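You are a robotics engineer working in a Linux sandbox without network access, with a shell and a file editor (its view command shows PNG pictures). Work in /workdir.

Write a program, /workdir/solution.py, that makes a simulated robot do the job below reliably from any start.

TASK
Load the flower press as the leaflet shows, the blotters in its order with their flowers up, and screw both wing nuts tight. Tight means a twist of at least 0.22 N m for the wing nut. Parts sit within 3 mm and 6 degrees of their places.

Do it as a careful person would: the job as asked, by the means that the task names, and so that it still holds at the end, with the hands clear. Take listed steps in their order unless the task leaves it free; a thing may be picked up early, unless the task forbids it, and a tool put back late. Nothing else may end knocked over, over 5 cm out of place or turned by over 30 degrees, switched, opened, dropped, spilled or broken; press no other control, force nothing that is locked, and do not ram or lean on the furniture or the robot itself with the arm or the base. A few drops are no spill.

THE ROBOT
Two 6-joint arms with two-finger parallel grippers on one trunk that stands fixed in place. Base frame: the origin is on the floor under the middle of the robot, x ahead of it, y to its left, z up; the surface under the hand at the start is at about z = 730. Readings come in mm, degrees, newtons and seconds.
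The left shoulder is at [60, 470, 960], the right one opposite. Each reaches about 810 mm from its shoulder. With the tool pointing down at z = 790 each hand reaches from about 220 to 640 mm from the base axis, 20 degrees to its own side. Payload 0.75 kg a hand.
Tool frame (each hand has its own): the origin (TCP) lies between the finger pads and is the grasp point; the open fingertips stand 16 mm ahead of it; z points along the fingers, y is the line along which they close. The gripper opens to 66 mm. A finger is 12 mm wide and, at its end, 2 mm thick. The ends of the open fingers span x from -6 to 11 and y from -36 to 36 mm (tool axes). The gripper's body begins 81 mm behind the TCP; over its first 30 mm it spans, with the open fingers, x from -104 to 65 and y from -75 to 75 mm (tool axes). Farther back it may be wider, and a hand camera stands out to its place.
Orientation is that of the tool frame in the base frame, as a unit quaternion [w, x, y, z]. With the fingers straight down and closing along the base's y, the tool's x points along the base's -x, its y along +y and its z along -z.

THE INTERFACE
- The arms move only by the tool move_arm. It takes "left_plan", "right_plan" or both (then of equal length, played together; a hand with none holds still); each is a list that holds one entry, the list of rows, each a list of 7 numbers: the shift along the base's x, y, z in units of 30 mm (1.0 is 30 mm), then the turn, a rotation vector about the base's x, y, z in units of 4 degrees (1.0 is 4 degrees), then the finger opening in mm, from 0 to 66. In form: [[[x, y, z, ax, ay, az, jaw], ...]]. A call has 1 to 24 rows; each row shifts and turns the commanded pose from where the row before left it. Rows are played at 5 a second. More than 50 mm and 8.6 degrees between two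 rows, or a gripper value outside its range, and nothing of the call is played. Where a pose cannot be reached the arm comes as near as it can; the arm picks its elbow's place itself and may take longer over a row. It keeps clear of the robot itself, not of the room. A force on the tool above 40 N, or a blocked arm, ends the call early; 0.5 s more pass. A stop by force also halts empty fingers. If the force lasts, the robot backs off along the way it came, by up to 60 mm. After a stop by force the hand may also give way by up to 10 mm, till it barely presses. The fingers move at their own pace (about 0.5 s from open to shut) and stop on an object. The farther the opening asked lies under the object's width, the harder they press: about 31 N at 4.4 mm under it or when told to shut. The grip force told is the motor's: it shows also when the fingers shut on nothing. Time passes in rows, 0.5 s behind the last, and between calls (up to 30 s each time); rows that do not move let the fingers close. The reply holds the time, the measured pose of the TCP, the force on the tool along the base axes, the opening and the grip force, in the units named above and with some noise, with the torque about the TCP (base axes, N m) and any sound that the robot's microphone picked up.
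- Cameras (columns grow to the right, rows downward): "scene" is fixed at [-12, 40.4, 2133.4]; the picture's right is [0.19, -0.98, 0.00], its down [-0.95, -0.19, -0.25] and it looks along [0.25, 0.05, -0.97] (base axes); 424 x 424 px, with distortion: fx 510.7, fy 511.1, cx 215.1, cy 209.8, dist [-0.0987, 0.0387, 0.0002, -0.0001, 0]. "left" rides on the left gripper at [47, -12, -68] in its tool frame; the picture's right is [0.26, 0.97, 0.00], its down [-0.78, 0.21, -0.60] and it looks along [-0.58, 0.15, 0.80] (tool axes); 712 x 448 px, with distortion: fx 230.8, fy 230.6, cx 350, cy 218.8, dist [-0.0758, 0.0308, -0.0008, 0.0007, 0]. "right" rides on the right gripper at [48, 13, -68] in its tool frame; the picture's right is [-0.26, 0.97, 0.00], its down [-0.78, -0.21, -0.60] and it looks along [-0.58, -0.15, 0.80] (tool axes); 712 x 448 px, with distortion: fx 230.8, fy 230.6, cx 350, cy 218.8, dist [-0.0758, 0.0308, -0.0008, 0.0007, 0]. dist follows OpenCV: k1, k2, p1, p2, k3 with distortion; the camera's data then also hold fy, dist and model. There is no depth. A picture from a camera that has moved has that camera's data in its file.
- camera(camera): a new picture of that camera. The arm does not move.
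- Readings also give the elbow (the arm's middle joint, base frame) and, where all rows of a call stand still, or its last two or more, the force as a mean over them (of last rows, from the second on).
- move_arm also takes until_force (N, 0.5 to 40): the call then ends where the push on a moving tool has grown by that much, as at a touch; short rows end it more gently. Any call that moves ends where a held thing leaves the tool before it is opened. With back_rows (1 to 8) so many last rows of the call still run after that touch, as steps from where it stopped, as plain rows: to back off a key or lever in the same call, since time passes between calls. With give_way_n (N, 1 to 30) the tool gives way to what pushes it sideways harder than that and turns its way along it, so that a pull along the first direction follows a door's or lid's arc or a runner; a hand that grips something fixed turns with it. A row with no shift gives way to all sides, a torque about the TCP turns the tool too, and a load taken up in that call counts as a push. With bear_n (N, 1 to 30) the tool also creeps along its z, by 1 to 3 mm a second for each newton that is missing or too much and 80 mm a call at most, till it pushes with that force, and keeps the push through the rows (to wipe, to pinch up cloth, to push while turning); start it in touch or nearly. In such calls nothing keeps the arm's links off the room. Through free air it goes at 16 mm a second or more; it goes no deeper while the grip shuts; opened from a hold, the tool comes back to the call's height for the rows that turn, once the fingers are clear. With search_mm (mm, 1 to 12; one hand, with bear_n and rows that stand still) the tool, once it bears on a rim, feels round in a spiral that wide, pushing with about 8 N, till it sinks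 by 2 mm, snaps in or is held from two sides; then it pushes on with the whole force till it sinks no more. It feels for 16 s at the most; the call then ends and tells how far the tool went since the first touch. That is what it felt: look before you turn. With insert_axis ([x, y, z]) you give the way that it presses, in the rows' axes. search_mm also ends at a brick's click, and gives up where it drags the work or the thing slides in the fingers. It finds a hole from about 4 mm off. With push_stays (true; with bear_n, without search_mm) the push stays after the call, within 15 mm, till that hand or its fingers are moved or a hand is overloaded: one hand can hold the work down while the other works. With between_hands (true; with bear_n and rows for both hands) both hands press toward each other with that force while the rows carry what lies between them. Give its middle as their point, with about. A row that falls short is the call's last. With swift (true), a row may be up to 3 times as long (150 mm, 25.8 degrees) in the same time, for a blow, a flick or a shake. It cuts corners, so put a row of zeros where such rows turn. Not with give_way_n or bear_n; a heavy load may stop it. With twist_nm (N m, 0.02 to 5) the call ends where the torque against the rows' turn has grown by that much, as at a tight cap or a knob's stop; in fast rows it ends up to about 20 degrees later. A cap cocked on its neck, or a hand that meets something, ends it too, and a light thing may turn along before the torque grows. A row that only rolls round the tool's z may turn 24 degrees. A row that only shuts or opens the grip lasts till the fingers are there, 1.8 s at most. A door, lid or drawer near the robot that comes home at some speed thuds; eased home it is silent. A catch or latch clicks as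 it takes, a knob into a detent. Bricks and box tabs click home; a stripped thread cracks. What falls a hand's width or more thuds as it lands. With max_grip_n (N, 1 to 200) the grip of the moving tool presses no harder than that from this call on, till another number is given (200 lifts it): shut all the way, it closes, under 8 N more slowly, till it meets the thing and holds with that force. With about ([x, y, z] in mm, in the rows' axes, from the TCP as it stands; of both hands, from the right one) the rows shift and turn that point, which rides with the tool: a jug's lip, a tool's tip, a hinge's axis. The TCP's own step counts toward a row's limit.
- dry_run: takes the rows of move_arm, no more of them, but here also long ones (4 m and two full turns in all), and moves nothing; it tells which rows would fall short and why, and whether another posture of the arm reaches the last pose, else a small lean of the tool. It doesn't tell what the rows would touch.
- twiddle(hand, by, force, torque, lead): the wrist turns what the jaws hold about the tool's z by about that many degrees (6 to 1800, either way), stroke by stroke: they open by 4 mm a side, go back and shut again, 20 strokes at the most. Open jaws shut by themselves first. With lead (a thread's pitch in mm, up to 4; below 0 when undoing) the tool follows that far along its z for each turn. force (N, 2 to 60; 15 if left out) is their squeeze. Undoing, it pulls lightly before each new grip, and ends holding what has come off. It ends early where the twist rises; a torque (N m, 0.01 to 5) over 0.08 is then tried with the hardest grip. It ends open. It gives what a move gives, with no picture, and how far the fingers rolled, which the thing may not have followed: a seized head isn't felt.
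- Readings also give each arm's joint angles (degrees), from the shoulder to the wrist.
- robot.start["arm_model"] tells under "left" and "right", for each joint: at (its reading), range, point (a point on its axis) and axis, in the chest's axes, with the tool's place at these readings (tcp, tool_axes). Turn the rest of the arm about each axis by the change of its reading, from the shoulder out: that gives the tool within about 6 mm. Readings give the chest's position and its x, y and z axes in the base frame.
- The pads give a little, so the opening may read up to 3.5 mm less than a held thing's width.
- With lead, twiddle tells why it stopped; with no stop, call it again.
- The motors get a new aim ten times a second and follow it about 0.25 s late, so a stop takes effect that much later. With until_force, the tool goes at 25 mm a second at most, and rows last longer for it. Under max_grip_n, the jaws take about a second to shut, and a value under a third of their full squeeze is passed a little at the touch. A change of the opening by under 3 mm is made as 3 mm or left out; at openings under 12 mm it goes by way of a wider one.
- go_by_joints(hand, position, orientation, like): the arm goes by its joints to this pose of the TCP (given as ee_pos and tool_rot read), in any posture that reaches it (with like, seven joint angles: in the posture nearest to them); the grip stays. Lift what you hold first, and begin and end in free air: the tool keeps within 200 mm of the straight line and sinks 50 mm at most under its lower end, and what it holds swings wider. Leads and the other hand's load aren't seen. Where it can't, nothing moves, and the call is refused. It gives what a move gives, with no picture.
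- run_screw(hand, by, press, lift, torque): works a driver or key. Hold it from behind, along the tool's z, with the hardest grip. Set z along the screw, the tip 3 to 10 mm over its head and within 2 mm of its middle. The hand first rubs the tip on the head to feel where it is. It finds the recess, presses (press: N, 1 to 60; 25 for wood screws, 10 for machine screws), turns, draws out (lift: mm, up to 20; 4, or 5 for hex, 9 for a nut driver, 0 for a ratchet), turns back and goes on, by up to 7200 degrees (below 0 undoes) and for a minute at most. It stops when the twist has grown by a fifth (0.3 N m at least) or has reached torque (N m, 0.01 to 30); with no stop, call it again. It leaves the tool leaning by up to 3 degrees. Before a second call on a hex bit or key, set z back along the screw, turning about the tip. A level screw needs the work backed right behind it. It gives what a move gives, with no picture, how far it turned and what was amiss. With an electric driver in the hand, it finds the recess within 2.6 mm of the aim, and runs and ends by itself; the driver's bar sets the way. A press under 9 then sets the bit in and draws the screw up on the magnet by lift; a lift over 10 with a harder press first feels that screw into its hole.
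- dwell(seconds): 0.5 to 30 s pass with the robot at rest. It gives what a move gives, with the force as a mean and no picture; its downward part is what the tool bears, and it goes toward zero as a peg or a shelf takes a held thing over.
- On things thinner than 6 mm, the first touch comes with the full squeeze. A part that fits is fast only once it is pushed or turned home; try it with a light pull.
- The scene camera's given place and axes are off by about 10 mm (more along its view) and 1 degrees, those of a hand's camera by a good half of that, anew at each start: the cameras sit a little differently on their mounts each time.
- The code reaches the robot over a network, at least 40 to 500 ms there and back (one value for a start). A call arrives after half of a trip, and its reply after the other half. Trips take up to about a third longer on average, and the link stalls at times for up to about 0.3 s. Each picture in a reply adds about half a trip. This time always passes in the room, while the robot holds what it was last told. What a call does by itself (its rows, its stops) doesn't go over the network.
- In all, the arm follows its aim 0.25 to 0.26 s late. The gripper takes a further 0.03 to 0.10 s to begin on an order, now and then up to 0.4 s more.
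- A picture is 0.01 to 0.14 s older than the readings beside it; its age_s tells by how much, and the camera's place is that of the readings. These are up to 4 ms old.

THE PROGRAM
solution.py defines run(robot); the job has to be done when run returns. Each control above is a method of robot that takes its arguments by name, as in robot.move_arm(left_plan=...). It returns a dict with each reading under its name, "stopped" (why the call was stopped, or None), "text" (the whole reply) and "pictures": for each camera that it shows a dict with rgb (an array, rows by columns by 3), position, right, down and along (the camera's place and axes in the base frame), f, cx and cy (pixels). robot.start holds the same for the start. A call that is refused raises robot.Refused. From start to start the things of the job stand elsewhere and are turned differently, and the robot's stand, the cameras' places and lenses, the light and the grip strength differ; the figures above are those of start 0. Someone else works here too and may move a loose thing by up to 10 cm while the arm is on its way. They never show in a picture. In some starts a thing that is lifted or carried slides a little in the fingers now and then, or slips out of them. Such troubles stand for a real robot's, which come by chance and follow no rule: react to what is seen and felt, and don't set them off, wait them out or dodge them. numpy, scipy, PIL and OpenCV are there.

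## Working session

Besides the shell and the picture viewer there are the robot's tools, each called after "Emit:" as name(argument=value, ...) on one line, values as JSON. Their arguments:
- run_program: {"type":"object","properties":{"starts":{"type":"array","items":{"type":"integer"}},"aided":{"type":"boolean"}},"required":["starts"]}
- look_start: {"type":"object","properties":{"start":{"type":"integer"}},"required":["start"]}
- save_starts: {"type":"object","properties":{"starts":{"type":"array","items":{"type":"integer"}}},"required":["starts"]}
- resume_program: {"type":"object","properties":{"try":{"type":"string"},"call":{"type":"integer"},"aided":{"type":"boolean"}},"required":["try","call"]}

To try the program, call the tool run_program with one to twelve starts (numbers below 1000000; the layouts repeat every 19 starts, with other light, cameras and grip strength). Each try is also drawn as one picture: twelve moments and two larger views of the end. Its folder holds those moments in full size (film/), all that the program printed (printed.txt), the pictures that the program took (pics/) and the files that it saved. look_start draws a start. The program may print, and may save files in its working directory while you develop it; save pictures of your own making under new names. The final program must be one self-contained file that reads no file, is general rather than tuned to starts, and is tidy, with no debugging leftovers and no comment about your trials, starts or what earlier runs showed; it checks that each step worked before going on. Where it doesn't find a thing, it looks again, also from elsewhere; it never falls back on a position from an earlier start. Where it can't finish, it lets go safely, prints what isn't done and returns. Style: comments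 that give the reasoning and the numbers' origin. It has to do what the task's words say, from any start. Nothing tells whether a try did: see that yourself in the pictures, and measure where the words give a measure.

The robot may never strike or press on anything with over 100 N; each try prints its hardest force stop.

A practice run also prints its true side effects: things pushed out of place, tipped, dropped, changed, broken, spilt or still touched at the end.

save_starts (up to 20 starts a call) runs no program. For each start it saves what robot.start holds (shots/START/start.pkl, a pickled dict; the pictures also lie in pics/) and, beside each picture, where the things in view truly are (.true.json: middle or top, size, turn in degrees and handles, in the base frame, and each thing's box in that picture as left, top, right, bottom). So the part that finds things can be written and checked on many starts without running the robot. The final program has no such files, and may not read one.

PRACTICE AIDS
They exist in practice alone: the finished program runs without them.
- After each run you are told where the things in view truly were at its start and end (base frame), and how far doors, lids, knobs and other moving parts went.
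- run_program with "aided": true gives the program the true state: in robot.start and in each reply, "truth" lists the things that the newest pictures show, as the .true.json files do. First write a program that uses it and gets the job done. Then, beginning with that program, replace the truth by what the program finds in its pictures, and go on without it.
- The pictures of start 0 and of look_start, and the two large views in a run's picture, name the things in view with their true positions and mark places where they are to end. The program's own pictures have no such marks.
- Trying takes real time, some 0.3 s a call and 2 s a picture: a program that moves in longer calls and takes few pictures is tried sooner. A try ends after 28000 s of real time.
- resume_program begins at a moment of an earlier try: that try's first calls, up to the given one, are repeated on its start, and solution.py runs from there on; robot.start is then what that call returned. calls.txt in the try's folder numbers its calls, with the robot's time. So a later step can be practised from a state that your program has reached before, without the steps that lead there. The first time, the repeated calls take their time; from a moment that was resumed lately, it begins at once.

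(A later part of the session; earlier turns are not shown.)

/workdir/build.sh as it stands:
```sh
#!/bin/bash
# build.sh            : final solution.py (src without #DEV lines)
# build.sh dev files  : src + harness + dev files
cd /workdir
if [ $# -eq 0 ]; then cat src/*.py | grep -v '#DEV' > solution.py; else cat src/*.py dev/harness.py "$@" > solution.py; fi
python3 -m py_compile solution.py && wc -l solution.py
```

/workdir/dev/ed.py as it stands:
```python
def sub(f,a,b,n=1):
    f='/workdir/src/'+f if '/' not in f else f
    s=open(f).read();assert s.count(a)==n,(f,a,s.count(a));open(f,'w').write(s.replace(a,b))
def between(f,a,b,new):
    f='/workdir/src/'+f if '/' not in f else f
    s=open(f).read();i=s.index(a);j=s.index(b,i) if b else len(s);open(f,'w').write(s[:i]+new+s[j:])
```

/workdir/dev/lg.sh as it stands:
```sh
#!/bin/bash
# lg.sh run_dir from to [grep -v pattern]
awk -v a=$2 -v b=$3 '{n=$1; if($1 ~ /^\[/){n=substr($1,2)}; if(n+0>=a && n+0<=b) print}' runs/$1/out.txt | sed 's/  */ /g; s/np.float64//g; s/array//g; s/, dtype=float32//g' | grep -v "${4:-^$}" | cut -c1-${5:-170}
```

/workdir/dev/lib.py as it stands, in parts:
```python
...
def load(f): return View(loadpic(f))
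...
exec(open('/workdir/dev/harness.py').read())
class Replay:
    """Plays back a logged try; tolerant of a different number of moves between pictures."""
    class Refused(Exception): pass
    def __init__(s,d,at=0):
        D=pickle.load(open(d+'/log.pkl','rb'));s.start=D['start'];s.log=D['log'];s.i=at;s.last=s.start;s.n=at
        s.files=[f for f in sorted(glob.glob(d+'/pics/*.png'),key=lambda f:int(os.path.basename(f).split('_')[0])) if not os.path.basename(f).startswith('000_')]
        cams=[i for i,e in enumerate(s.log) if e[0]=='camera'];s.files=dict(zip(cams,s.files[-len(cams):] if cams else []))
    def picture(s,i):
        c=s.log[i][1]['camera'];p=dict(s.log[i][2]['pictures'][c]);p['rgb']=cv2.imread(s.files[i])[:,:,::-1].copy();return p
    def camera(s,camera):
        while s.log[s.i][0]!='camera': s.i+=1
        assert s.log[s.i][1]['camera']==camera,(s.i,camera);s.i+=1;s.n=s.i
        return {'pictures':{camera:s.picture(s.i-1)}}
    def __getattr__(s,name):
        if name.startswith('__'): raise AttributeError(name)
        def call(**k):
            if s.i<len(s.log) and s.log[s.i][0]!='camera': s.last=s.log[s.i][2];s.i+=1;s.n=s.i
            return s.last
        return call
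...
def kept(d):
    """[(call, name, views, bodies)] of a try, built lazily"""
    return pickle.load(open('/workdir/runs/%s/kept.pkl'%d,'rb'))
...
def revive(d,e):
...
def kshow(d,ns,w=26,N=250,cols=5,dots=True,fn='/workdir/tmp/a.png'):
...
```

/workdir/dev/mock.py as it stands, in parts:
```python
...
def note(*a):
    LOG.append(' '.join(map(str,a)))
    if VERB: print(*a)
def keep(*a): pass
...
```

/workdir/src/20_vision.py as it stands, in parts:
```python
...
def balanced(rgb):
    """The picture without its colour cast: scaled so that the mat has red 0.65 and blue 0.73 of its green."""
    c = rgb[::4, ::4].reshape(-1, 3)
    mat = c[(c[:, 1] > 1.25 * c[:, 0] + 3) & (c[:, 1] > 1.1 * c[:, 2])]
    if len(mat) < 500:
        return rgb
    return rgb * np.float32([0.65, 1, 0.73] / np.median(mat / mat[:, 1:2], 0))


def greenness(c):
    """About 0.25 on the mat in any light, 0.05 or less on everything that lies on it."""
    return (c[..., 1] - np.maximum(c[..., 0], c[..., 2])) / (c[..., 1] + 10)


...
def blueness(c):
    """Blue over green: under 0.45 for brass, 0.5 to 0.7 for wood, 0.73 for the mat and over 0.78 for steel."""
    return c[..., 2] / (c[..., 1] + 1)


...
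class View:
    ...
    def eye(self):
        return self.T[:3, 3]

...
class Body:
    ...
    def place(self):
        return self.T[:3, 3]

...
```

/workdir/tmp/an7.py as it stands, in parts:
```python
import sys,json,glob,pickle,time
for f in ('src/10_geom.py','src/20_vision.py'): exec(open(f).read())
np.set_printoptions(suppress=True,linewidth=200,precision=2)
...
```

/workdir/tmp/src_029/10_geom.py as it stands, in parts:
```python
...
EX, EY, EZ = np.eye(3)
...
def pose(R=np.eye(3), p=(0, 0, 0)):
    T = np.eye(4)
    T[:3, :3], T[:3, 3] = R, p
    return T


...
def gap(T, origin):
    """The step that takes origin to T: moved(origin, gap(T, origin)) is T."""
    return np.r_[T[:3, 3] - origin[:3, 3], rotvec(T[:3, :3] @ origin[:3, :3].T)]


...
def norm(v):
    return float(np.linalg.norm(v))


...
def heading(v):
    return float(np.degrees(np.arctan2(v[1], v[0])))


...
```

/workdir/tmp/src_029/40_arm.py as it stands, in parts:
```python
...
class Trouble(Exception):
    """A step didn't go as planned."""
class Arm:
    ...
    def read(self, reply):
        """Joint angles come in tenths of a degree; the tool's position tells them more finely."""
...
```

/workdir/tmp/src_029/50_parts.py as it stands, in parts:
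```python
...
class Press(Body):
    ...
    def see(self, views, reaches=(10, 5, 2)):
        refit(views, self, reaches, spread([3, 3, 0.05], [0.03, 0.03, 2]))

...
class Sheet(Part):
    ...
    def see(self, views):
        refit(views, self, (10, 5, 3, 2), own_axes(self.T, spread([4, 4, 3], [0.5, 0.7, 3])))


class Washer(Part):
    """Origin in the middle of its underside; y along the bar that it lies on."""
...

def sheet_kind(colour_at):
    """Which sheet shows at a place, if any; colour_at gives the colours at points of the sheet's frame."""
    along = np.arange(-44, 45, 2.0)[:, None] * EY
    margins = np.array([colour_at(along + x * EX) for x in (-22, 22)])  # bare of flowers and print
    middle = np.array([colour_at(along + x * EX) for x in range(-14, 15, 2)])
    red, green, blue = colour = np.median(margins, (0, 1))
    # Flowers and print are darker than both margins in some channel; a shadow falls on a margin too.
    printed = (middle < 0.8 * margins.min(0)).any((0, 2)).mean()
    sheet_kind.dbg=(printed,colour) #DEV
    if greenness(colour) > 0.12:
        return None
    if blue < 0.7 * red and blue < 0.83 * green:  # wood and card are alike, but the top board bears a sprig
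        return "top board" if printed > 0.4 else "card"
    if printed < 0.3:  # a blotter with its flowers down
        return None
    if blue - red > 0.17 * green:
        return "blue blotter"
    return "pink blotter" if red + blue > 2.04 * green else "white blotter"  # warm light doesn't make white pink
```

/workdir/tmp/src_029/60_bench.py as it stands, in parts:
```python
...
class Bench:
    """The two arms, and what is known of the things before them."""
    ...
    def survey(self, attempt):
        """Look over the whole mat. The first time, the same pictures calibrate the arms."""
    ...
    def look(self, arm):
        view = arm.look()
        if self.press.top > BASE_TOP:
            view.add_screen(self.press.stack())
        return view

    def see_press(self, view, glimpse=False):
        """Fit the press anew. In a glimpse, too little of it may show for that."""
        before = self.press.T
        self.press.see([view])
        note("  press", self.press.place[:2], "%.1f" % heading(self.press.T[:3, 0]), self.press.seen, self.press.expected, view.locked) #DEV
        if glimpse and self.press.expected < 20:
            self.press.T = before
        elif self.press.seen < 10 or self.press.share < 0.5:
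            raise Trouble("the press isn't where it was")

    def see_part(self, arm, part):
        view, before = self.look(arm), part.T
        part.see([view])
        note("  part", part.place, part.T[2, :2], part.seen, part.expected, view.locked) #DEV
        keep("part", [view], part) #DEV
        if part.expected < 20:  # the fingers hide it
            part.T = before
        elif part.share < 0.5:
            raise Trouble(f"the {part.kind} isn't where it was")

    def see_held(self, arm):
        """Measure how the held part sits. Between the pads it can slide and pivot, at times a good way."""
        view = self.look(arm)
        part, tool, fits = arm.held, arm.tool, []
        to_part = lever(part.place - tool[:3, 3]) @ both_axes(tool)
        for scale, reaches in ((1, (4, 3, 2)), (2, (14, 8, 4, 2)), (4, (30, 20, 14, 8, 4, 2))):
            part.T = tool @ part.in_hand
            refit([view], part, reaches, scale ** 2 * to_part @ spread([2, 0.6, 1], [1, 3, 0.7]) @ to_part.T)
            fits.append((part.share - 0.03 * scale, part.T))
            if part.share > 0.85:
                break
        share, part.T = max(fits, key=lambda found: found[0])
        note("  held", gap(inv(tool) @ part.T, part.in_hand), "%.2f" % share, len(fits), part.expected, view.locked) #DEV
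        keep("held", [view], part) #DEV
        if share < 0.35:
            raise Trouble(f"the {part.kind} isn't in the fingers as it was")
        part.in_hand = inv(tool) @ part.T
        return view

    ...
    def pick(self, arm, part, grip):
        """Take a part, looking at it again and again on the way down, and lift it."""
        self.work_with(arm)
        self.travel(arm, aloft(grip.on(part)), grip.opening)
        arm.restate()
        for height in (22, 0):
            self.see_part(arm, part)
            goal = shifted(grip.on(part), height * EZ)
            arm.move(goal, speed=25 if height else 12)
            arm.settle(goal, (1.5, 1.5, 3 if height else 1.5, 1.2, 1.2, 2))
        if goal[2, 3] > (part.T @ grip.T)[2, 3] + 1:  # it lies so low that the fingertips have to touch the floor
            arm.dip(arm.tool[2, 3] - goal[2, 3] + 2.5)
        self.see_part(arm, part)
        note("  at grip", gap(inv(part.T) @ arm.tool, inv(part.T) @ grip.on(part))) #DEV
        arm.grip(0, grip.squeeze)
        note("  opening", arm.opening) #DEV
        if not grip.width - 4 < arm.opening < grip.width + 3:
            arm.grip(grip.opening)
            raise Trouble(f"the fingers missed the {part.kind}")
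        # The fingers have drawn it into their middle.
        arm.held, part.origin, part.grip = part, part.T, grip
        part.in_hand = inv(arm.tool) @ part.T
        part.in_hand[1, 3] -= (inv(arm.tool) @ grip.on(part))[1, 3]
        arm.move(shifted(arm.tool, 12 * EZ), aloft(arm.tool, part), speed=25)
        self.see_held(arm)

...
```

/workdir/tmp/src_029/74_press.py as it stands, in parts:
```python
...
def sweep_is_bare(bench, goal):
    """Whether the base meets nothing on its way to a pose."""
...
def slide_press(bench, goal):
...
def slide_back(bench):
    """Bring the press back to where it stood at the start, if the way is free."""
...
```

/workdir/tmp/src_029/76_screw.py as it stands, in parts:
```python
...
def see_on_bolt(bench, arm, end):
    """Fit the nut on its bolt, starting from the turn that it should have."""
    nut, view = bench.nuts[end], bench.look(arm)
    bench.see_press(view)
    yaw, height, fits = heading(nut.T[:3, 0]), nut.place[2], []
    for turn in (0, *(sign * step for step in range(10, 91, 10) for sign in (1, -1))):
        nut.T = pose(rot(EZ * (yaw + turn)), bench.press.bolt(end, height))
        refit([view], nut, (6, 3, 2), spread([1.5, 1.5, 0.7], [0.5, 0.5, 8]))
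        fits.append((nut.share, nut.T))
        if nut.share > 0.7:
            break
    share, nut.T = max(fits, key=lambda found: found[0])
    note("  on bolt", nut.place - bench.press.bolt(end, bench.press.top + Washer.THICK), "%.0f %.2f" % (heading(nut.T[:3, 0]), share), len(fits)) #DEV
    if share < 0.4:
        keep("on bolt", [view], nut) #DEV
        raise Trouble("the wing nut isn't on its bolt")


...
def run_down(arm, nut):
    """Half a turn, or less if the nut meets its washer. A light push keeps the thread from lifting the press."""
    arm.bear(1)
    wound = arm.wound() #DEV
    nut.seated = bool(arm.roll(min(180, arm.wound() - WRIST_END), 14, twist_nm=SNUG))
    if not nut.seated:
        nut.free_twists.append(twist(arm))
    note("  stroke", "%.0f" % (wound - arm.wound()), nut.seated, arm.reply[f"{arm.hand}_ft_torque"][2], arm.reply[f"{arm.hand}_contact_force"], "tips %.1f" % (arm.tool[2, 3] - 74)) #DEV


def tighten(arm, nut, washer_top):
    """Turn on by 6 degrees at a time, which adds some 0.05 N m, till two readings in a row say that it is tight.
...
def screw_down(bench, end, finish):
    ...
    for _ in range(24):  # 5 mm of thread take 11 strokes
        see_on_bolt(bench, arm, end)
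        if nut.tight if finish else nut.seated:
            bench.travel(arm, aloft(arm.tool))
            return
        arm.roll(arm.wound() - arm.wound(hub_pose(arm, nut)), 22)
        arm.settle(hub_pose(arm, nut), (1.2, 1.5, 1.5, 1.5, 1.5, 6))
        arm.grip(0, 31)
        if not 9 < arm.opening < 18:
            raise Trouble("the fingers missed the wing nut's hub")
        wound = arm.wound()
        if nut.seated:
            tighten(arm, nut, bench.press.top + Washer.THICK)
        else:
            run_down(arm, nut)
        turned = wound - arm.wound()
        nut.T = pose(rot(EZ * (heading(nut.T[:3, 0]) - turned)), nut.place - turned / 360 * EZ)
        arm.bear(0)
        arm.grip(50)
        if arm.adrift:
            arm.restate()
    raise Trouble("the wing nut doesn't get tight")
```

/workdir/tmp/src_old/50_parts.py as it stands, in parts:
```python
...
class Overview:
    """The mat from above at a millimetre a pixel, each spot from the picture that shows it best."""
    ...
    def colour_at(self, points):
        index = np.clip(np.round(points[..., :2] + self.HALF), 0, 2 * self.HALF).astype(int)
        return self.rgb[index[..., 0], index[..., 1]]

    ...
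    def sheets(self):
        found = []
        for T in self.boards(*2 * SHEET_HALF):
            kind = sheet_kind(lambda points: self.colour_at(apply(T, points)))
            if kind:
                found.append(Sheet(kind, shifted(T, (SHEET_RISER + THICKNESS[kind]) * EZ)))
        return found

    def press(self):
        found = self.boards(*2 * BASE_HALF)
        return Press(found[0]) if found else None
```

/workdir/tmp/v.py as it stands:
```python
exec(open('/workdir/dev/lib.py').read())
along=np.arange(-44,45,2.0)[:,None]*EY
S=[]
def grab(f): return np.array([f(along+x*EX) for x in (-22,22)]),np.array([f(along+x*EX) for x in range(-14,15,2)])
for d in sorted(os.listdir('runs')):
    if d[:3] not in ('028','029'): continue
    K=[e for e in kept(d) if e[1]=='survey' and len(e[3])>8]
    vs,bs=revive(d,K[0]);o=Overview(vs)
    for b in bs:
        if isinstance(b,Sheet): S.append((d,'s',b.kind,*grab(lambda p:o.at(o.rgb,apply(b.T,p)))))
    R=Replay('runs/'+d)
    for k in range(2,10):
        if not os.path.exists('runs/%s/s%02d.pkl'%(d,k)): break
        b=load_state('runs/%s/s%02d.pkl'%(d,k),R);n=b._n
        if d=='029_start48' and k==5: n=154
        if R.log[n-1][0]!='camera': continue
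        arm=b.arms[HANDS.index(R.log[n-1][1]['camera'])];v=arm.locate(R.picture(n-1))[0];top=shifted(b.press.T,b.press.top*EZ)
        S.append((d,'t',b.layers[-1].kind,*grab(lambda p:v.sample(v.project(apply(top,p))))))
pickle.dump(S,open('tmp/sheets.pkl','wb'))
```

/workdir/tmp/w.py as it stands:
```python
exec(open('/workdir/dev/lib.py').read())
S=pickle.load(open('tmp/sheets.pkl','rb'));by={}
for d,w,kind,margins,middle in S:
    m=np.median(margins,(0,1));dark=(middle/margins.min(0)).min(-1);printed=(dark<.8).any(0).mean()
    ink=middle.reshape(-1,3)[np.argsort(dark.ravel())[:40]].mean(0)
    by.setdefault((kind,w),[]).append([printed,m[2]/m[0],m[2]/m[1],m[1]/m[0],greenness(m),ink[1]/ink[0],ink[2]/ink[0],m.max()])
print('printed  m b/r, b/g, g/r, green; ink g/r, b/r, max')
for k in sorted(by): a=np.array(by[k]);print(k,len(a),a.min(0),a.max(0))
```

```bash
cd /workdir; sed -i 's/^class Replay:/class Friction: pass\nclass Replay:/' dev/lib.py; python3 tmp/v.py; python3 tmp/w.py
```

```text
printed  m b/r, b/g, g/r, green; ink g/r, b/r, max
('blue blotter', 's') 8 [  0.67   1.35   1.12   1.21  -0.17   0.77   0.2  137.86] [  0.73   1.47   1.19   1.24  -0.11   0.85   0.3  195.95]
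('blue blotter', 't') 7 [  0.62   1.32   1.1    1.16  -0.15   0.77   0.2  144.96] [  0.69   1.42   1.16   1.23  -0.1    0.88   0.34 218.04]
('card', 's') 32 [ 0.    0.41  0.57  0.7  -0.37  0.7   0.4  94.67] [  0.     0.48   0.61   0.8   -0.24   0.78   0.47 215.17]
('card', 't') 30 [  0.     0.41   0.58   0.71  -0.38   0.69   0.39 122.96] [  0.     0.47   0.61   0.77  -0.29   0.76   0.46 222.74]
('pink blotter', 's') 8 [  0.69   0.7    0.96   0.72  -0.36   0.19   0.24 178.07] [  0.71   0.81   0.97   0.84  -0.18   0.23   0.28 231.93]
('pink blotter', 't') 7 [  0.62   0.68   0.96   0.7   -0.4    0.21   0.25 188.45] [  0.73   0.97   0.98   1.     0.     0.34   0.36 251.06]
('top board', 's') 8 [  0.58   0.5    0.65   0.77  -0.28   0.73   0.45 192.14] [  0.8    0.6    0.68   0.88  -0.13   0.8    0.53 229.94]
('top board', 't') 7 [  0.47   0.48   0.64   0.75  -0.32   0.71   0.43 160.13] [  0.73   0.67   0.71   0.94  -0.06   0.83   0.58 232.83]
('white blotter', 's') 8 [  0.87   0.83   0.87   0.95  -0.05   0.87   0.94 217.29] [  1.     1.06   0.96   1.12   0.07   0.94   1.05 256.26]
('white blotter', 't') 8 [  0.87   0.8    0.87   0.92  -0.09   0.85   0.89 176.71] [  1.     1.07   0.98   1.1    0.07   0.92   0.98 254.75]
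```

```bash
cd /workdir; python3 - <<'E'
exec(open('dev/ed.py').read())
sub('20_vision.py','''    return rgb * np.float32([0.65, 1, 0.73] / np.median(mat / mat[:, 1:2], 0))
''','''    gain = np.float32([0.65, 1, 0.73] / np.median(mat / mat[:, 1:2], 0))
    clipped = np.clip((rgb - 215) / 40, 0, 1)  # what is overexposed stays white
    return rgb * (gain + np.maximum(1 - gain, 0) * clipped)
''')
between('50_parts.py','def sheet_kind(',None,'''def sheet_kind(colour_at):
    """Which sheet shows at a place, if any; colour_at gives the colours at points of the sheet's frame.

    Its print tells more than its paper, which bright light bleaches: red petals on the pink blotter,
    yellow ones on the blue, lavender on the white, a brown sprig on the top board and nothing on a card.
    """
    along = np.arange(-44, 45, 2.0)[:, None] * EY
    margins = np.array([colour_at(along + x * EX) for x in (-22, 22)])
    middle = np.array([colour_at(along + x * EX) for x in range(-14, 15, 2)])
    paper = np.median(margins, (0, 1))
    shade = (middle / (margins.min(0) + 1)).min(-1)  # print is darker than both margins; a shadow falls on one too
    sheet_kind.dbg=((shade < 0.8).any(0).mean(),paper) #DEV
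    if greenness(paper) > 0.12:
        return None
    if (shade < 0.8).any(0).mean() < 0.25:
        return "card" if blueness(paper) < 0.75 else None  # or else it is a blotter with its flowers down
    red, green, blue = middle.reshape(-1, 3)[shade.argsort(None)[:40]].mean(0)
    if green < 0.52 * red:
        return "pink blotter"
    if blue > 0.75 * red:
        return "white blotter"
    return "blue blotter" if blueness(paper) > 0.92 else "top board"


''')
# glimpses never fail
between('60_bench.py','    def see_press(','    def see_held(','''    def see_press(self, view, glimpse=False):
        """Fit the press anew. In a glimpse from close by, too little of it may show for that."""
        before = self.press.T
        self.press.see([view])
        note("  press", self.press.place[:2], "%.1f" % heading(self.press.T[:3, 0]), self.press.seen, self.press.expected, view.locked) #DEV
        keep("press", [view], self.press) #DEV
        if self.press.seen < (15 if glimpse else 10) or self.press.share < 0.5:
            self.press.T = before
            if not glimpse:
                raise Trouble("the press isn't where it was")

    def see_part(self, arm, part, glimpse=False):
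        """Fit a loose part anew. In a glimpse from close by, the fingers and their shade may hide it."""
        view, before = self.look(arm), part.T
        part.see([view])
        note("  part", part.place, part.T[2, :2], part.seen, part.expected, view.locked) #DEV
        keep("part", [view], part) #DEV
        if part.expected < 20 or part.share < 0.5:
            part.T = before
            if part.expected >= 20 and not glimpse:
                raise Trouble(f"the {part.kind} isn't where it was")

''')
sub('60_bench.py','''        self.see_part(arm, part)
        note("  at grip"''','''        self.see_part(arm, part, glimpse=True)
        note("  at grip"''')
sub('76_screw.py','''    bench.see_press(view)
''','''    bench.see_press(view, glimpse=True)
''')
sub('76_screw.py','''        if not 9 < arm.opening < 18:
            raise Trouble("the fingers missed the wing nut's hub")
        wound = arm.wound()
        if nut.seated:
            tighten(arm, nut, bench.press.top + Washer.THICK)
        else:
            run_down(arm, nut)
''','''        wound = arm.wound()
        if 9 < arm.opening < 18:  # or else the fingers have missed the hub
            if nut.seated:
                tighten(arm, nut, bench.press.top + Washer.THICK)
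            else:
                run_down(arm, nut)
        else: note("TROUBLE (mild) hub missed", arm.opening) #DEV
''')
E
cat > tmp/w.py <<'E'
exec(open('/workdir/dev/lib.py').read())
S=pickle.load(open('tmp/sheets.pkl','rb'));bad=0
for d,w,kind,margins,middle in S:
    it=iter([*margins,*middle]);k=sheet_kind(lambda p:next(it))
    if k!=kind: print(d,w,kind,k)
print(len(S))
d='029_start48'
for e in [e for e in kept(d) if e[1]=='survey'][-6:]:
    vs,bs=revive(d,e);b=Bench.__new__(Bench);b.press=bs[0];b.press.top=56;b.overview=Overview(vs)
    print(e[0],sweep_is_bare(b,pose(np.eye(3),[20,0,0])))
    o=b.overview
cv2.imwrite('tmp/a.png',np.vstack([np.clip(o.rgb[...,::-1],0,255),(o.elbow_room[...,None]>0)*np.ones(3)*255]).astype(np.uint8))
E
python3 tmp/v.py; python3 tmp/w.py
```

```text
123
393 True
868 True
904 True
940 True
976 True
1012 True
```

View /workdir/tmp/a.png

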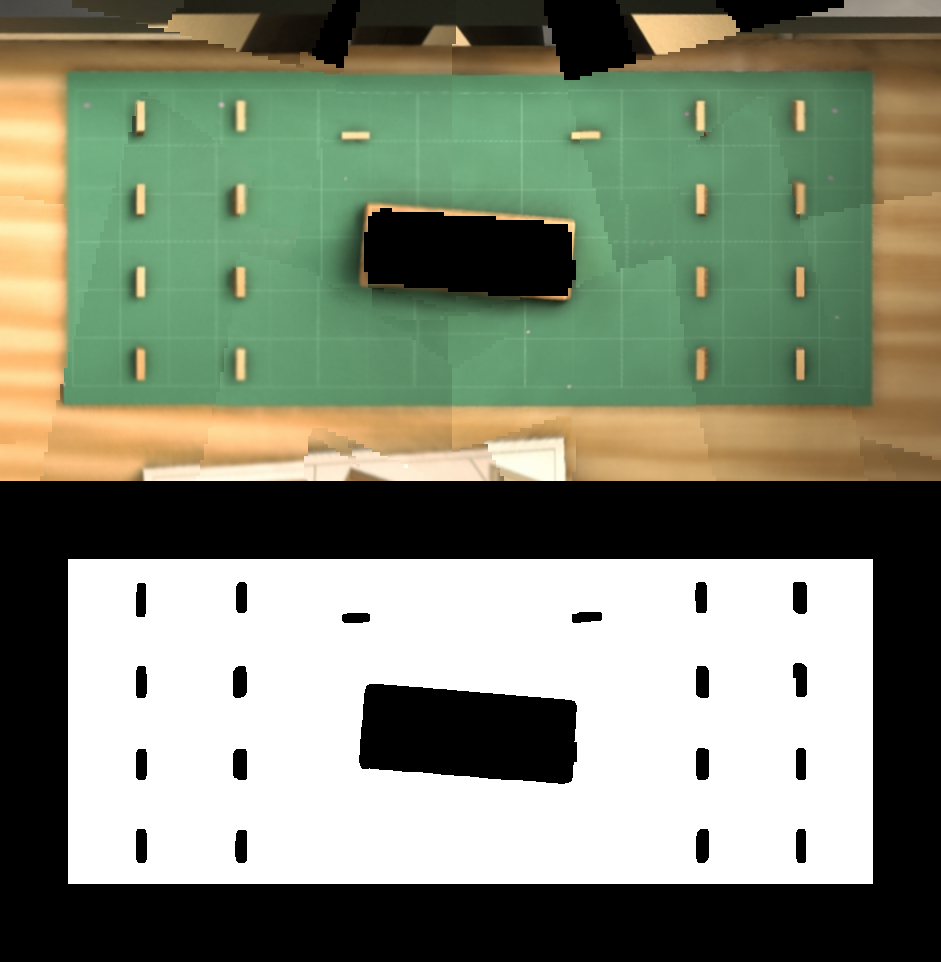

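```bash
cd /workdir; python3 - <<'E'
exec(open('dev/ed.py').read())
between('74_press.py','def slide_back(',None,'''def slide_back(bench):
    """Bring the press back to where it stood at the start, if the way is free; screwing also shifts it a little."""
    bench.survey(0)
    if sweep_is_bare(bench, bench.press_home):
        for _ in range(3):
            astray = gap(bench.press_home, bench.press.T)
            if norm(astray[:2]) < 2 and abs(astray[5]) < 1.5:
                return
            slide_press(bench, bench.press_home)


''')
E
./build.sh dev/main.py; cp -r src tmp/src_030
```

```text
2328 solution.py
```

Emit:
run_program(starts=[72,68,59,50,46,45])

```text
start 72: the program ran to its end; ended at 1862 s after 1245 calls; force stops 0; side effects: none; picture: runs/030_start72/film.png
truly, at the start (base frame, mm): corrugated card middle [356.0, 360.0, 751.0], turned -90.0 degrees; white blotter middle [439.0, -200.0, 751.0], turned -90.0 degrees; corrugated card middle [522.0, 360.0, 751.0], turned -90.0 degrees; pink blotter middle [605.0, -200.0, 751.0], turned -90.0 degrees; corrugated card middle [356.0, -200.0, 751.0], turned -90.0 degrees; blue blotter middle [439.0, 360.0, 751.0], turned -90.0 degrees; corrugated card middle [605.0, 360.0, 751.0], turned -90.0 degrees; press top board middle [522.0, -200.0, 755.0], turned -90.0 degrees; washer middle [375.0, 195.0, 748.0], turned -90.0 degrees; washer middle [375.0, -35.0, 748.0], turned -90.0 degrees; wing nut middle [421.0, 160.0, 746.0], turned 132.0 degrees; wing nut middle [600.0, 234.0, 746.0], turned 75.0 degrees; press base middle [500.0, 80.0, 774.0], turned -90.0 degrees; green craft board middle [480.0, 80.0, 739.0], turned -90.0 degrees
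truly, at the end (base frame, mm): corrugated card middle [502.0, 82.0, 781.0], turned -90.0 degrees; white blotter middle [502.0, 81.0, 763.0], turned -90.0 degrees; corrugated card middle [501.0, 82.0, 759.0], turned -90.0 degrees; pink blotter middle [502.0, 82.0, 770.0], turned -90.0 degrees; corrugated card middle [502.0, 80.0, 774.0], turned -90.0 degrees; blue blotter middle [501.0, 81.0, 778.0], turned -90.0 degrees; corrugated card middle [500.0, 82.0, 766.0], turned -90.0 degrees; press top board middle [501.0, 82.0, 789.0], turned -91.0 degrees; washer middle [502.0, 157.0, 797.0], turned -38.0 degrees; washer middle [501.0, 6.0, 797.0], turned -130.0 degrees; wing nut middle [501.0, 5.0, 808.0], turned 162.0 degrees; wing nut middle [501.0, 157.0, 808.0], turned 177.0 degrees; teal painting shirt middle [572.0, -679.0, 762.0], its own corners (two of the hem, then the upper outer ends) [[651.0, -675.0, 731.0], [579.0, -683.0, 731.0], [523.0, -581.0, 731.0], [627.0, -756.0, 731.0]], the middle of its top edge [488.0, -657.0, 735.0], 20% lying open
707 TROUBLE the wing nut sits askew in the fingers / 1245 END t=1862 cpu=257

start 68: the program ran to its end; ended at 2163 s after 1340 calls; force stops 0; side effects: none; picture: runs/030_start68/film.png
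truly, at the start (base frame, mm): corrugated card middle [356.0, 360.0, 751.0], turned -90.0 degrees; white blotter middle [439.0, -200.0, 751.0], turned -90.0 degrees; corrugated card middle [522.0, 360.0, 751.0], turned -90.0 degrees; pink blotter middle [605.0, -200.0, 751.0], turned -90.0 degrees; corrugated card middle [356.0, -200.0, 751.0], turned -90.0 degrees; blue blotter middle [439.0, 360.0, 751.0], turned -90.0 degrees; corrugated card middle [605.0, 360.0, 751.0], turned -90.0 degrees; press top board middle [522.0, -200.0, 755.0], turned -90.0 degrees; washer middle [375.0, 195.0, 748.0], turned -90.0 degrees; washer middle [375.0, -35.0, 748.0], turned -90.0 degrees; wing nut middle [621.0, 49.0, 746.0], turned 21.0 degrees; wing nut middle [584.0, 190.0, 746.0], turned -43.0 degrees; press base middle [500.0, 80.0, 774.0], turned -90.0 degrees; green craft board middle [480.0, 80.0, 739.0], turned -90.0 degrees
truly, at the end (base frame, mm): corrugated card middle [499.0, 79.0, 781.0], turned -90.0 degrees; white blotter middle [498.0, 79.0, 763.0], turned -90.0 degrees; corrugated card middle [498.0, 79.0, 759.0], turned -90.0 degrees; pink blotter middle [498.0, 79.0, 770.0], turned -90.0 degrees; corrugated card middle [499.0, 78.0, 774.0], turned -90.0 degrees; blue blotter middle [499.0, 78.0, 778.0], turned -90.0 degrees; corrugated card middle [498.0, 79.0, 766.0], turned -90.0 degrees; press top board middle [497.0, 80.0, 789.0], turned -91.0 degrees; washer middle [498.0, 155.0, 797.0], turned -38.0 degrees; washer middle [497.0, 3.0, 797.0], turned -129.0 degrees; wing nut middle [499.0, 155.0, 808.0], turned 167.0 degrees; wing nut middle [498.0, 3.0, 808.0], turned 146.0 degrees; teal painting shirt middle [572.0, -679.0, 762.0], its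 own corners (two of the hem, then the upper outer ends) [[651.0, -675.0, 731.0], [579.0, -683.0, 731.0], [523.0, -581.0, 731.0], [627.0, -756.0, 731.0]], the middle of its top edge [488.0, -657.0, 735.0], 20% lying open
549 TROUBLE the fingers missed the wing nut / 995 TROUBLE the wing nut isn't on its bolt / 1070 TROUBLE the wing nut isn't on its bolt / 1121 TROUBLE the wing nut isn't on its bolt / 1172 TROUBLE the wing nut isn't on its bolt / 1221 TROUBLE the wing nut isn't on its bolt / 1340 END t=2162 cpu=227

start 59: the program ran to its end; ended at 1537 s after 1092 calls; force stops 0; side effects: none; picture: runs/030_start59/film.png
truly, at the start (base frame, mm): corrugated card middle [306.0, 310.0, 751.0], turned -90.0 degrees; white blotter middle [389.0, -250.0, 751.0], turned -90.0 degrees; corrugated card middle [472.0, 310.0, 751.0], turned -90.0 degrees; pink blotter middle [555.0, -250.0, 751.0], turned -90.0 degrees; corrugated card middle [306.0, -250.0, 751.0], turned -90.0 degrees; blue blotter middle [389.0, 310.0, 751.0], turned -90.0 degrees; corrugated card middle [555.0, 310.0, 751.0], turned -90.0 degrees; press top board middle [472.0, -250.0, 755.0], turned -90.0 degrees; washer middle [325.0, 145.0, 748.0], turned -90.0 degrees; washer middle [325.0, -85.0, 748.0], turned -90.0 degrees; wing nut middle [567.0, 18.0, 746.0], turned 57.0 degrees; wing nut middle [578.0, -62.0, 746.0], turned -165.0 degrees; press base middle [450.0, 30.0, 774.0], turned -90.0 degrees; green craft board middle [430.0, 30.0, 739.0], turned -90.0 degrees
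truly, at the end (base frame, mm): corrugated card middle [449.0, 30.0, 781.0], turned -89.0 degrees; white blotter middle [450.0, 30.0, 763.0], turned -89.0 degrees; corrugated card middle [449.0, 29.0, 759.0], turned -89.0 degrees; pink blotter middle [449.0, 30.0, 770.0], turned -89.0 degrees; corrugated card middle [449.0, 30.0, 774.0], turned -89.0 degrees; blue blotter middle [449.0, 29.0, 778.0], turned -89.0 degrees; corrugated card middle [449.0, 30.0, 766.0], turned -89.0 degrees; press top board middle [449.0, 29.0, 789.0], turned -89.0 degrees; washer middle [449.0, 106.0, 797.0], turned -39.0 degrees; washer middle [450.0, -45.0, 797.0], turned -177.0 degrees; wing nut middle [450.0, -46.0, 808.0], turned -136.0 degrees; wing nut middle [449.0, 106.0, 808.0], turned -42.0 degrees; teal painting shirt middle [522.0, -729.0, 762.0], its own corners (two of the hem, then the upper outer ends) [[601.0, -725.0, 731.0], [529.0, -733.0, 731.0], [473.0, -631.0, 731.0], [577.0, -806.0, 731.0]], the middle of its top edge [438.0, -707.0, 735.0], 20% lying open
542 TROUBLE the right arm was stopped: out of reach / 1092 END t=1536 cpu=168

start 50: the program ran to its end; ended at 1652 s after 978 calls; force stops 0; side effects: none; picture: runs/030_start50/film.png
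truly, at the start (base frame, mm): corrugated card middle [305.0, 310.0, 751.0], turned -90.0 degrees; white blotter middle [389.0, -250.0, 751.0], turned -90.0 degrees; corrugated card middle [471.0, 310.0, 751.0], turned -90.0 degrees; pink blotter middle [555.0, -250.0, 751.0], turned -90.0 degrees; corrugated card middle [306.0, -250.0, 751.0], turned -90.0 degrees; blue blotter middle [388.0, 310.0, 751.0], turned -90.0 degrees; corrugated card middle [554.0, 310.0, 751.0], turned -90.0 degrees; press top board middle [472.0, -250.0, 755.0], turned -90.0 degrees; washer middle [325.0, 145.0, 748.0], turned -90.0 degrees; washer middle [325.0, -85.0, 748.0], turned -90.0 degrees; wing nut middle [366.0, -103.0, 746.0], turned 70.0 degrees; wing nut middle [598.0, 12.0, 746.0], turned 91.0 degrees; press base middle [450.0, 30.0, 774.0], turned -90.0 degrees; green craft board middle [430.0, 30.0, 739.0], turned -90.0 degrees; flower press leaflet middle [733.0, 83.0, 863.0], turned -93.0 degrees
truly, at the end (base frame, mm): corrugated card middle [453.0, 26.0, 781.0], turned -89.0 degrees; white blotter middle [451.0, 26.0, 763.0], turned -89.0 degrees; corrugated card middle [452.0, 27.0, 759.0], turned -89.0 degrees; pink blotter middle [450.0, 26.0, 770.0], turned -89.0 degrees; corrugated card middle [451.0, 26.0, 773.0], turned -89.0 degrees; blue blotter middle [450.0, 26.0, 777.0], turned -89.0 degrees; corrugated card middle [450.0, 26.0, 766.0], turned -89.0 degrees; press top board middle [451.0, 26.0, 789.0], turned -89.0 degrees; washer middle [450.0, 102.0, 796.0], turned -1.0 degrees; washer middle [453.0, -50.0, 796.0], turned 24.0 degrees; wing nut middle [453.0, -49.0, 813.0], turned -21.0 degrees; wing nut middle [607.0, 15.0, 740.0], turned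 103.0 degrees
348 TROUBLE the washer is out of reach / 375 TROUBLE the washer is out of reach / 513 TROUBLE the wing nut isn't in the fingers as it was / 554 TROUBLE the wing nut isn't where it was / 589 TROUBLE the wing nut isn't where it was / 624 TROUBLE the wing nut isn't where it was / 752 TROUBLE no wing nut is in sight / 788 TROUBLE the wing nut isn't where it was / 837 TROUBLE no wing nut is in sight / 888 TROUBLE no wing nut is in sight / 925 TROUBLE the wing nut isn't where it was / 975 TROUBLE no w

start 46: the program ran to its end; ended at 1398 s after 971 calls; force stops 0; side effects: none; picture: runs/030_start46/film.png
truly, at the start (base frame, mm): corrugated card middle [306.0, 310.0, 751.0], turned -90.0 degrees; white blotter middle [389.0, -250.0, 751.0], turned -90.0 degrees; corrugated card middle [472.0, 310.0, 751.0], turned -90.0 degrees; pink blotter middle [554.0, -250.0, 751.0], turned -90.0 degrees; corrugated card middle [306.0, -250.0, 751.0], turned -90.0 degrees; blue blotter middle [389.0, 310.0, 751.0], turned -90.0 degrees; corrugated card middle [555.0, 310.0, 751.0], turned -90.0 degrees; press top board middle [472.0, -250.0, 755.0], turned -90.0 degrees; washer middle [325.0, 145.0, 748.0], turned -90.0 degrees; washer middle [325.0, -85.0, 748.0], turned -90.0 degrees; wing nut middle [287.0, 60.0, 746.0], turned 142.0 degrees; wing nut middle [538.0, -7.0, 746.0], turned -18.0 degrees; press base middle [450.0, 30.0, 774.0], turned -90.0 degrees; green craft board middle [430.0, 30.0, 739.0], turned -90.0 degrees
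truly, at the end (base frame, mm): corrugated card middle [452.0, 31.0, 781.0], turned -90.0 degrees; white blotter middle [451.0, 30.0, 763.0], turned -90.0 degrees; corrugated card middle [451.0, 30.0, 759.0], turned -91.0 degrees; pink blotter middle [451.0, 31.0, 770.0], turned -90.0 degrees; corrugated card middle [451.0, 30.0, 774.0], turned -90.0 degrees; blue blotter middle [452.0, 31.0, 778.0], turned -90.0 degrees; corrugated card middle [451.0, 31.0, 766.0], turned -90.0 degrees; press top board middle [451.0, 30.0, 789.0], turned -90.0 degrees; washer middle [451.0, 106.0, 797.0], turned -39.0 degrees; washer middle [450.0, -44.0, 797.0], turned -132.0 degrees; wing nut middle [450.0, 107.0, 808.0], turned 139.0 degrees; wing nut middle [450.0, -45.0, 808.0], turned -129.0 degrees; teal painting shirt middle [522.0, -729.0, 762.0], its own corners (two of the hem, then the upper outer ends) [[601.0, -725.0, 731.0], [529.0, -733.0, 731.0], [473.0, -631.0, 731.0], [577.0, -806.0, 731.0]], the middle of its top edge [438.0, -707.0, 735.0], 20% lying open
511 TROUBLE the wing nut isn't where it was / 971 END t=1398 cpu=132

start 45: the program ran to its end; ended at 1579 s after 1080 calls; force stops 0; side effects: none; picture: runs/030_start45/film.png
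truly, at the start (base frame, mm): corrugated card middle [306.0, 310.0, 751.0], turned -90.0 degrees; white blotter middle [389.0, -250.0, 751.0], turned -90.0 degrees; corrugated card middle [472.0, 310.0, 751.0], turned -90.0 degrees; pink blotter middle [555.0, -250.0, 751.0], turned -90.0 degrees; corrugated card middle [306.0, -250.0, 751.0], turned -90.0 degrees; blue blotter middle [389.0, 310.0, 751.0], turned -90.0 degrees; corrugated card middle [555.0, 310.0, 751.0], turned -90.0 degrees; press top board middle [472.0, -250.0, 755.0], turned -90.0 degrees; washer middle [325.0, 145.0, 748.0], turned -90.0 degrees; washer middle [325.0, -85.0, 748.0], turned -90.0 degrees; wing nut middle [256.0, 14.0, 738.0], turned 119.0 degrees; wing nut middle [385.0, 188.0, 746.0], turned 66.0 degrees; press base middle [450.0, 30.0, 774.0], turned -90.0 degrees; green craft board middle [430.0, 30.0, 739.0], turned -90.0 degrees
truly, at the end (base frame, mm): corrugated card middle [450.0, 29.0, 781.0], turned -90.0 degrees; white blotter middle [450.0, 31.0, 763.0], turned -90.0 degrees; corrugated card middle [450.0, 31.0, 759.0], turned -90.0 degrees; pink blotter middle [450.0, 30.0, 770.0], turned -90.0 degrees; corrugated card middle [450.0, 30.0, 774.0], turned -90.0 degrees; blue blotter middle [450.0, 30.0, 778.0], turned -90.0 degrees; corrugated card middle [450.0, 30.0, 766.0], turned -90.0 degrees; press top board middle [450.0, 29.0, 789.0], turned -90.0 degrees; washer middle [449.0, 106.0, 797.0], turned -40.0 degrees; washer middle [448.0, -46.0, 797.0], turned -126.0 degrees; wing nut middle [448.0, -46.0, 808.0], turned 52.0 degrees; wing nut middle [449.0, 106.0, 808.0], turned 139.0 degrees; teal painting shirt middle [522.0, -729.0, 762.0],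 its own corners (two of the hem, then the upper outer ends) [[601.0, -725.0, 731.0], [529.0, -733.0, 731.0], [473.0, -631.0, 731.0], [577.0, -806.0, 731.0]], the middle of its top edge [438.0, -707.0, 735.0], 20% lying open
431 TROUBLE the wing nut isn't where it was / 796 TROUBLE (mild) hub missed 0.0 / 799 TROUBLE the wing nut isn't on its bolt / 950 TROUBLE the wing nut isn't on its bolt / 1080 END t=1579 cpu=155
```

```bash
cd /workdir; dev/lg.sh 030_start50 340 630 'held\|hover\|down\|press \[\|pushed\|brass' 230 | head -70
```

```text
348 washer [-0.82 0.23 0.02] 32 52
348 ===== 10 load_washer (-1,) t=465
348 TROUBLE the washer is out of reach
375 stock [22.12 -0.67] [('wa', -105, -115, 8)] [[162.0, -24.0, 7.0], [-69.0, -134.0, 7.0], [211.0, 82.0, -2.0], [225.0, 261.0, -2.0], [240.0, -139.0, -2.0]]
375 TROUBLE the washer is out of reach
402 stock [22.16 -0.77] [('wa', -105, -115, 8)] [[164.0, -17.0, 7.0], [-69.0, -136.0, 7.0], [220.0, -142.0, -2.0], [219.0, 225.0, -2.0], [202.0, -104.0, -2.0]]
402 take washer right [-105.01 -114.84 8.46] [ 0.36 -0.77 12.9 ] [-0.14 0.31 -0.94]
407 part [-104.88 -114.36 8.47] [0. 0.01] 49 52 True
409 part [-104.81 -114.02 8.6 ] [0.01 0.02] 46 52 True
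411 part [-104.72 -114.56 8.08] [0.01 0.01] 44 52 True
411 at grip [-0.41 -1.38 0.3 0.61 0.13 -0.08]
412 opening 19.4
461 washer [-0.33 -0.4 0.22] 35 52
461 ===== 11 survey (0,) t=638
486 stock [21.85 -1.21] [] [[163.0, -26.0, 7.0], [-69.0, -135.0, 7.0], [206.0, -143.0, -2.0], [240.0, -140.0, -2.0], [217.0, 96.0, -2.0]]
486 ===== 12 start_nut (1,) t=681
490 nut? [163. -26. 7.] (([158.37, -20.32, 6.91]), ([ 0.97, -0.25, -0.01]), '0.80')
490 move nut lay left 47 9.5 lean 40
493 part [158.37 -20.6 7.4 ] [ 0.96 -0.26] 13 13 True
499 part [158.45 -20.02 7.03] [ 0.96 -0.27] 38 48 True
510 part [157.1 -17.07 6.98] [ 0.94 -0.34] 10 30 True
510 at grip [-0.37 -0.45 1.01 -0.07 -0.31 -0.04]
511 opening 9.5
513 TROUBLE the wing nut isn't in the fingers as it was
546 stock [21.82 -1.2 ] [] [[170.0, -19.0, -2.0], [-69.0, -134.0, 7.0], [240.0, -139.0, -2.0], [194.0, -117.0, -2.0], [205.0, 80.0, -2.0]]
551 nut? [170. -19. -2.] (([182.3 , -20.79, -3.9 ]), ([ 0.5 , -0.58, 0.64]), '0.62')
551 move nut stand left 36 9.5 lean 43
554 part [183.59 -21.06 -3. ] [ 0.52 -0.66] 18 49 False
554 TROUBLE the wing nut isn't where it was
581 stock [21.95 -1.11] [] [[174.0, -18.0, -2.0], [-69.0, -137.0, 7.0], [214.0, 34.0, -2.0], [213.0, -143.0, -2.0], [219.0, 225.0, -2.0]]
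586 nut? [174. -18. -2.] (([182.16, -20.55, -4.18]), ([ 0.49, -0.46, 0.74]), '0.53')
586 move nut stand left 46 35.2 lean 38
589 part [182.15 -20.03 -4.31] [ 0.51 -0.43] 24 55 False
589 TROUBLE the wing nut isn't where it was
616 stock [21.76 -1.49] [] [[172.0, -19.0, -2.0], [-70.0, -138.0, 7.0], [226.0, 244.0, -2.0], [203.0, 34.0, -2.0], [203.0, 74.0, -2.0]]
621 nut? [172. -19. -2.] (([182.31, -21.09, -3.72]), ([ 0.52, -0.59, 0.62]), '0.56')
621 move nut stand left 25 9.5 lean 39
624 part [182.9 -21.24 -3.79] [ 0.47 -0.58] 23 51 True
624 TROUBLE the wing nut isn't where it was
```

```bash
cd /workdir; dev/lg.sh 030_start50 499 516 'xxx' 200; cat > tmp/v.py <<'E'
exec(open('/workdir/dev/lib.py').read())
kshow('030_start50',[490,493,499,510,513,551,554,586,589],w=40,N=280,cols=6)
E
python3 tmp/v.py
```

```text
499 part [158.45 -20.02 7.03] [ 0.96 -0.27] 38 48 True
510 part [157.1 -17.07 6.98] [ 0.94 -0.34] 10 30 True
510 at grip [-0.37 -0.45 1.01 -0.07 -0.31 -0.04]
511 opening 9.5
513 held [ 1.16 -0.17 0.3 -0.03 -0.18 -0.12] 0.29 3 39 True
513 TROUBLE the wing nut isn't in the fingers as it was
516 held [ 1.53 1.51 0.95 2.12 5.96 -5.42] 0.32 3 36 True
```

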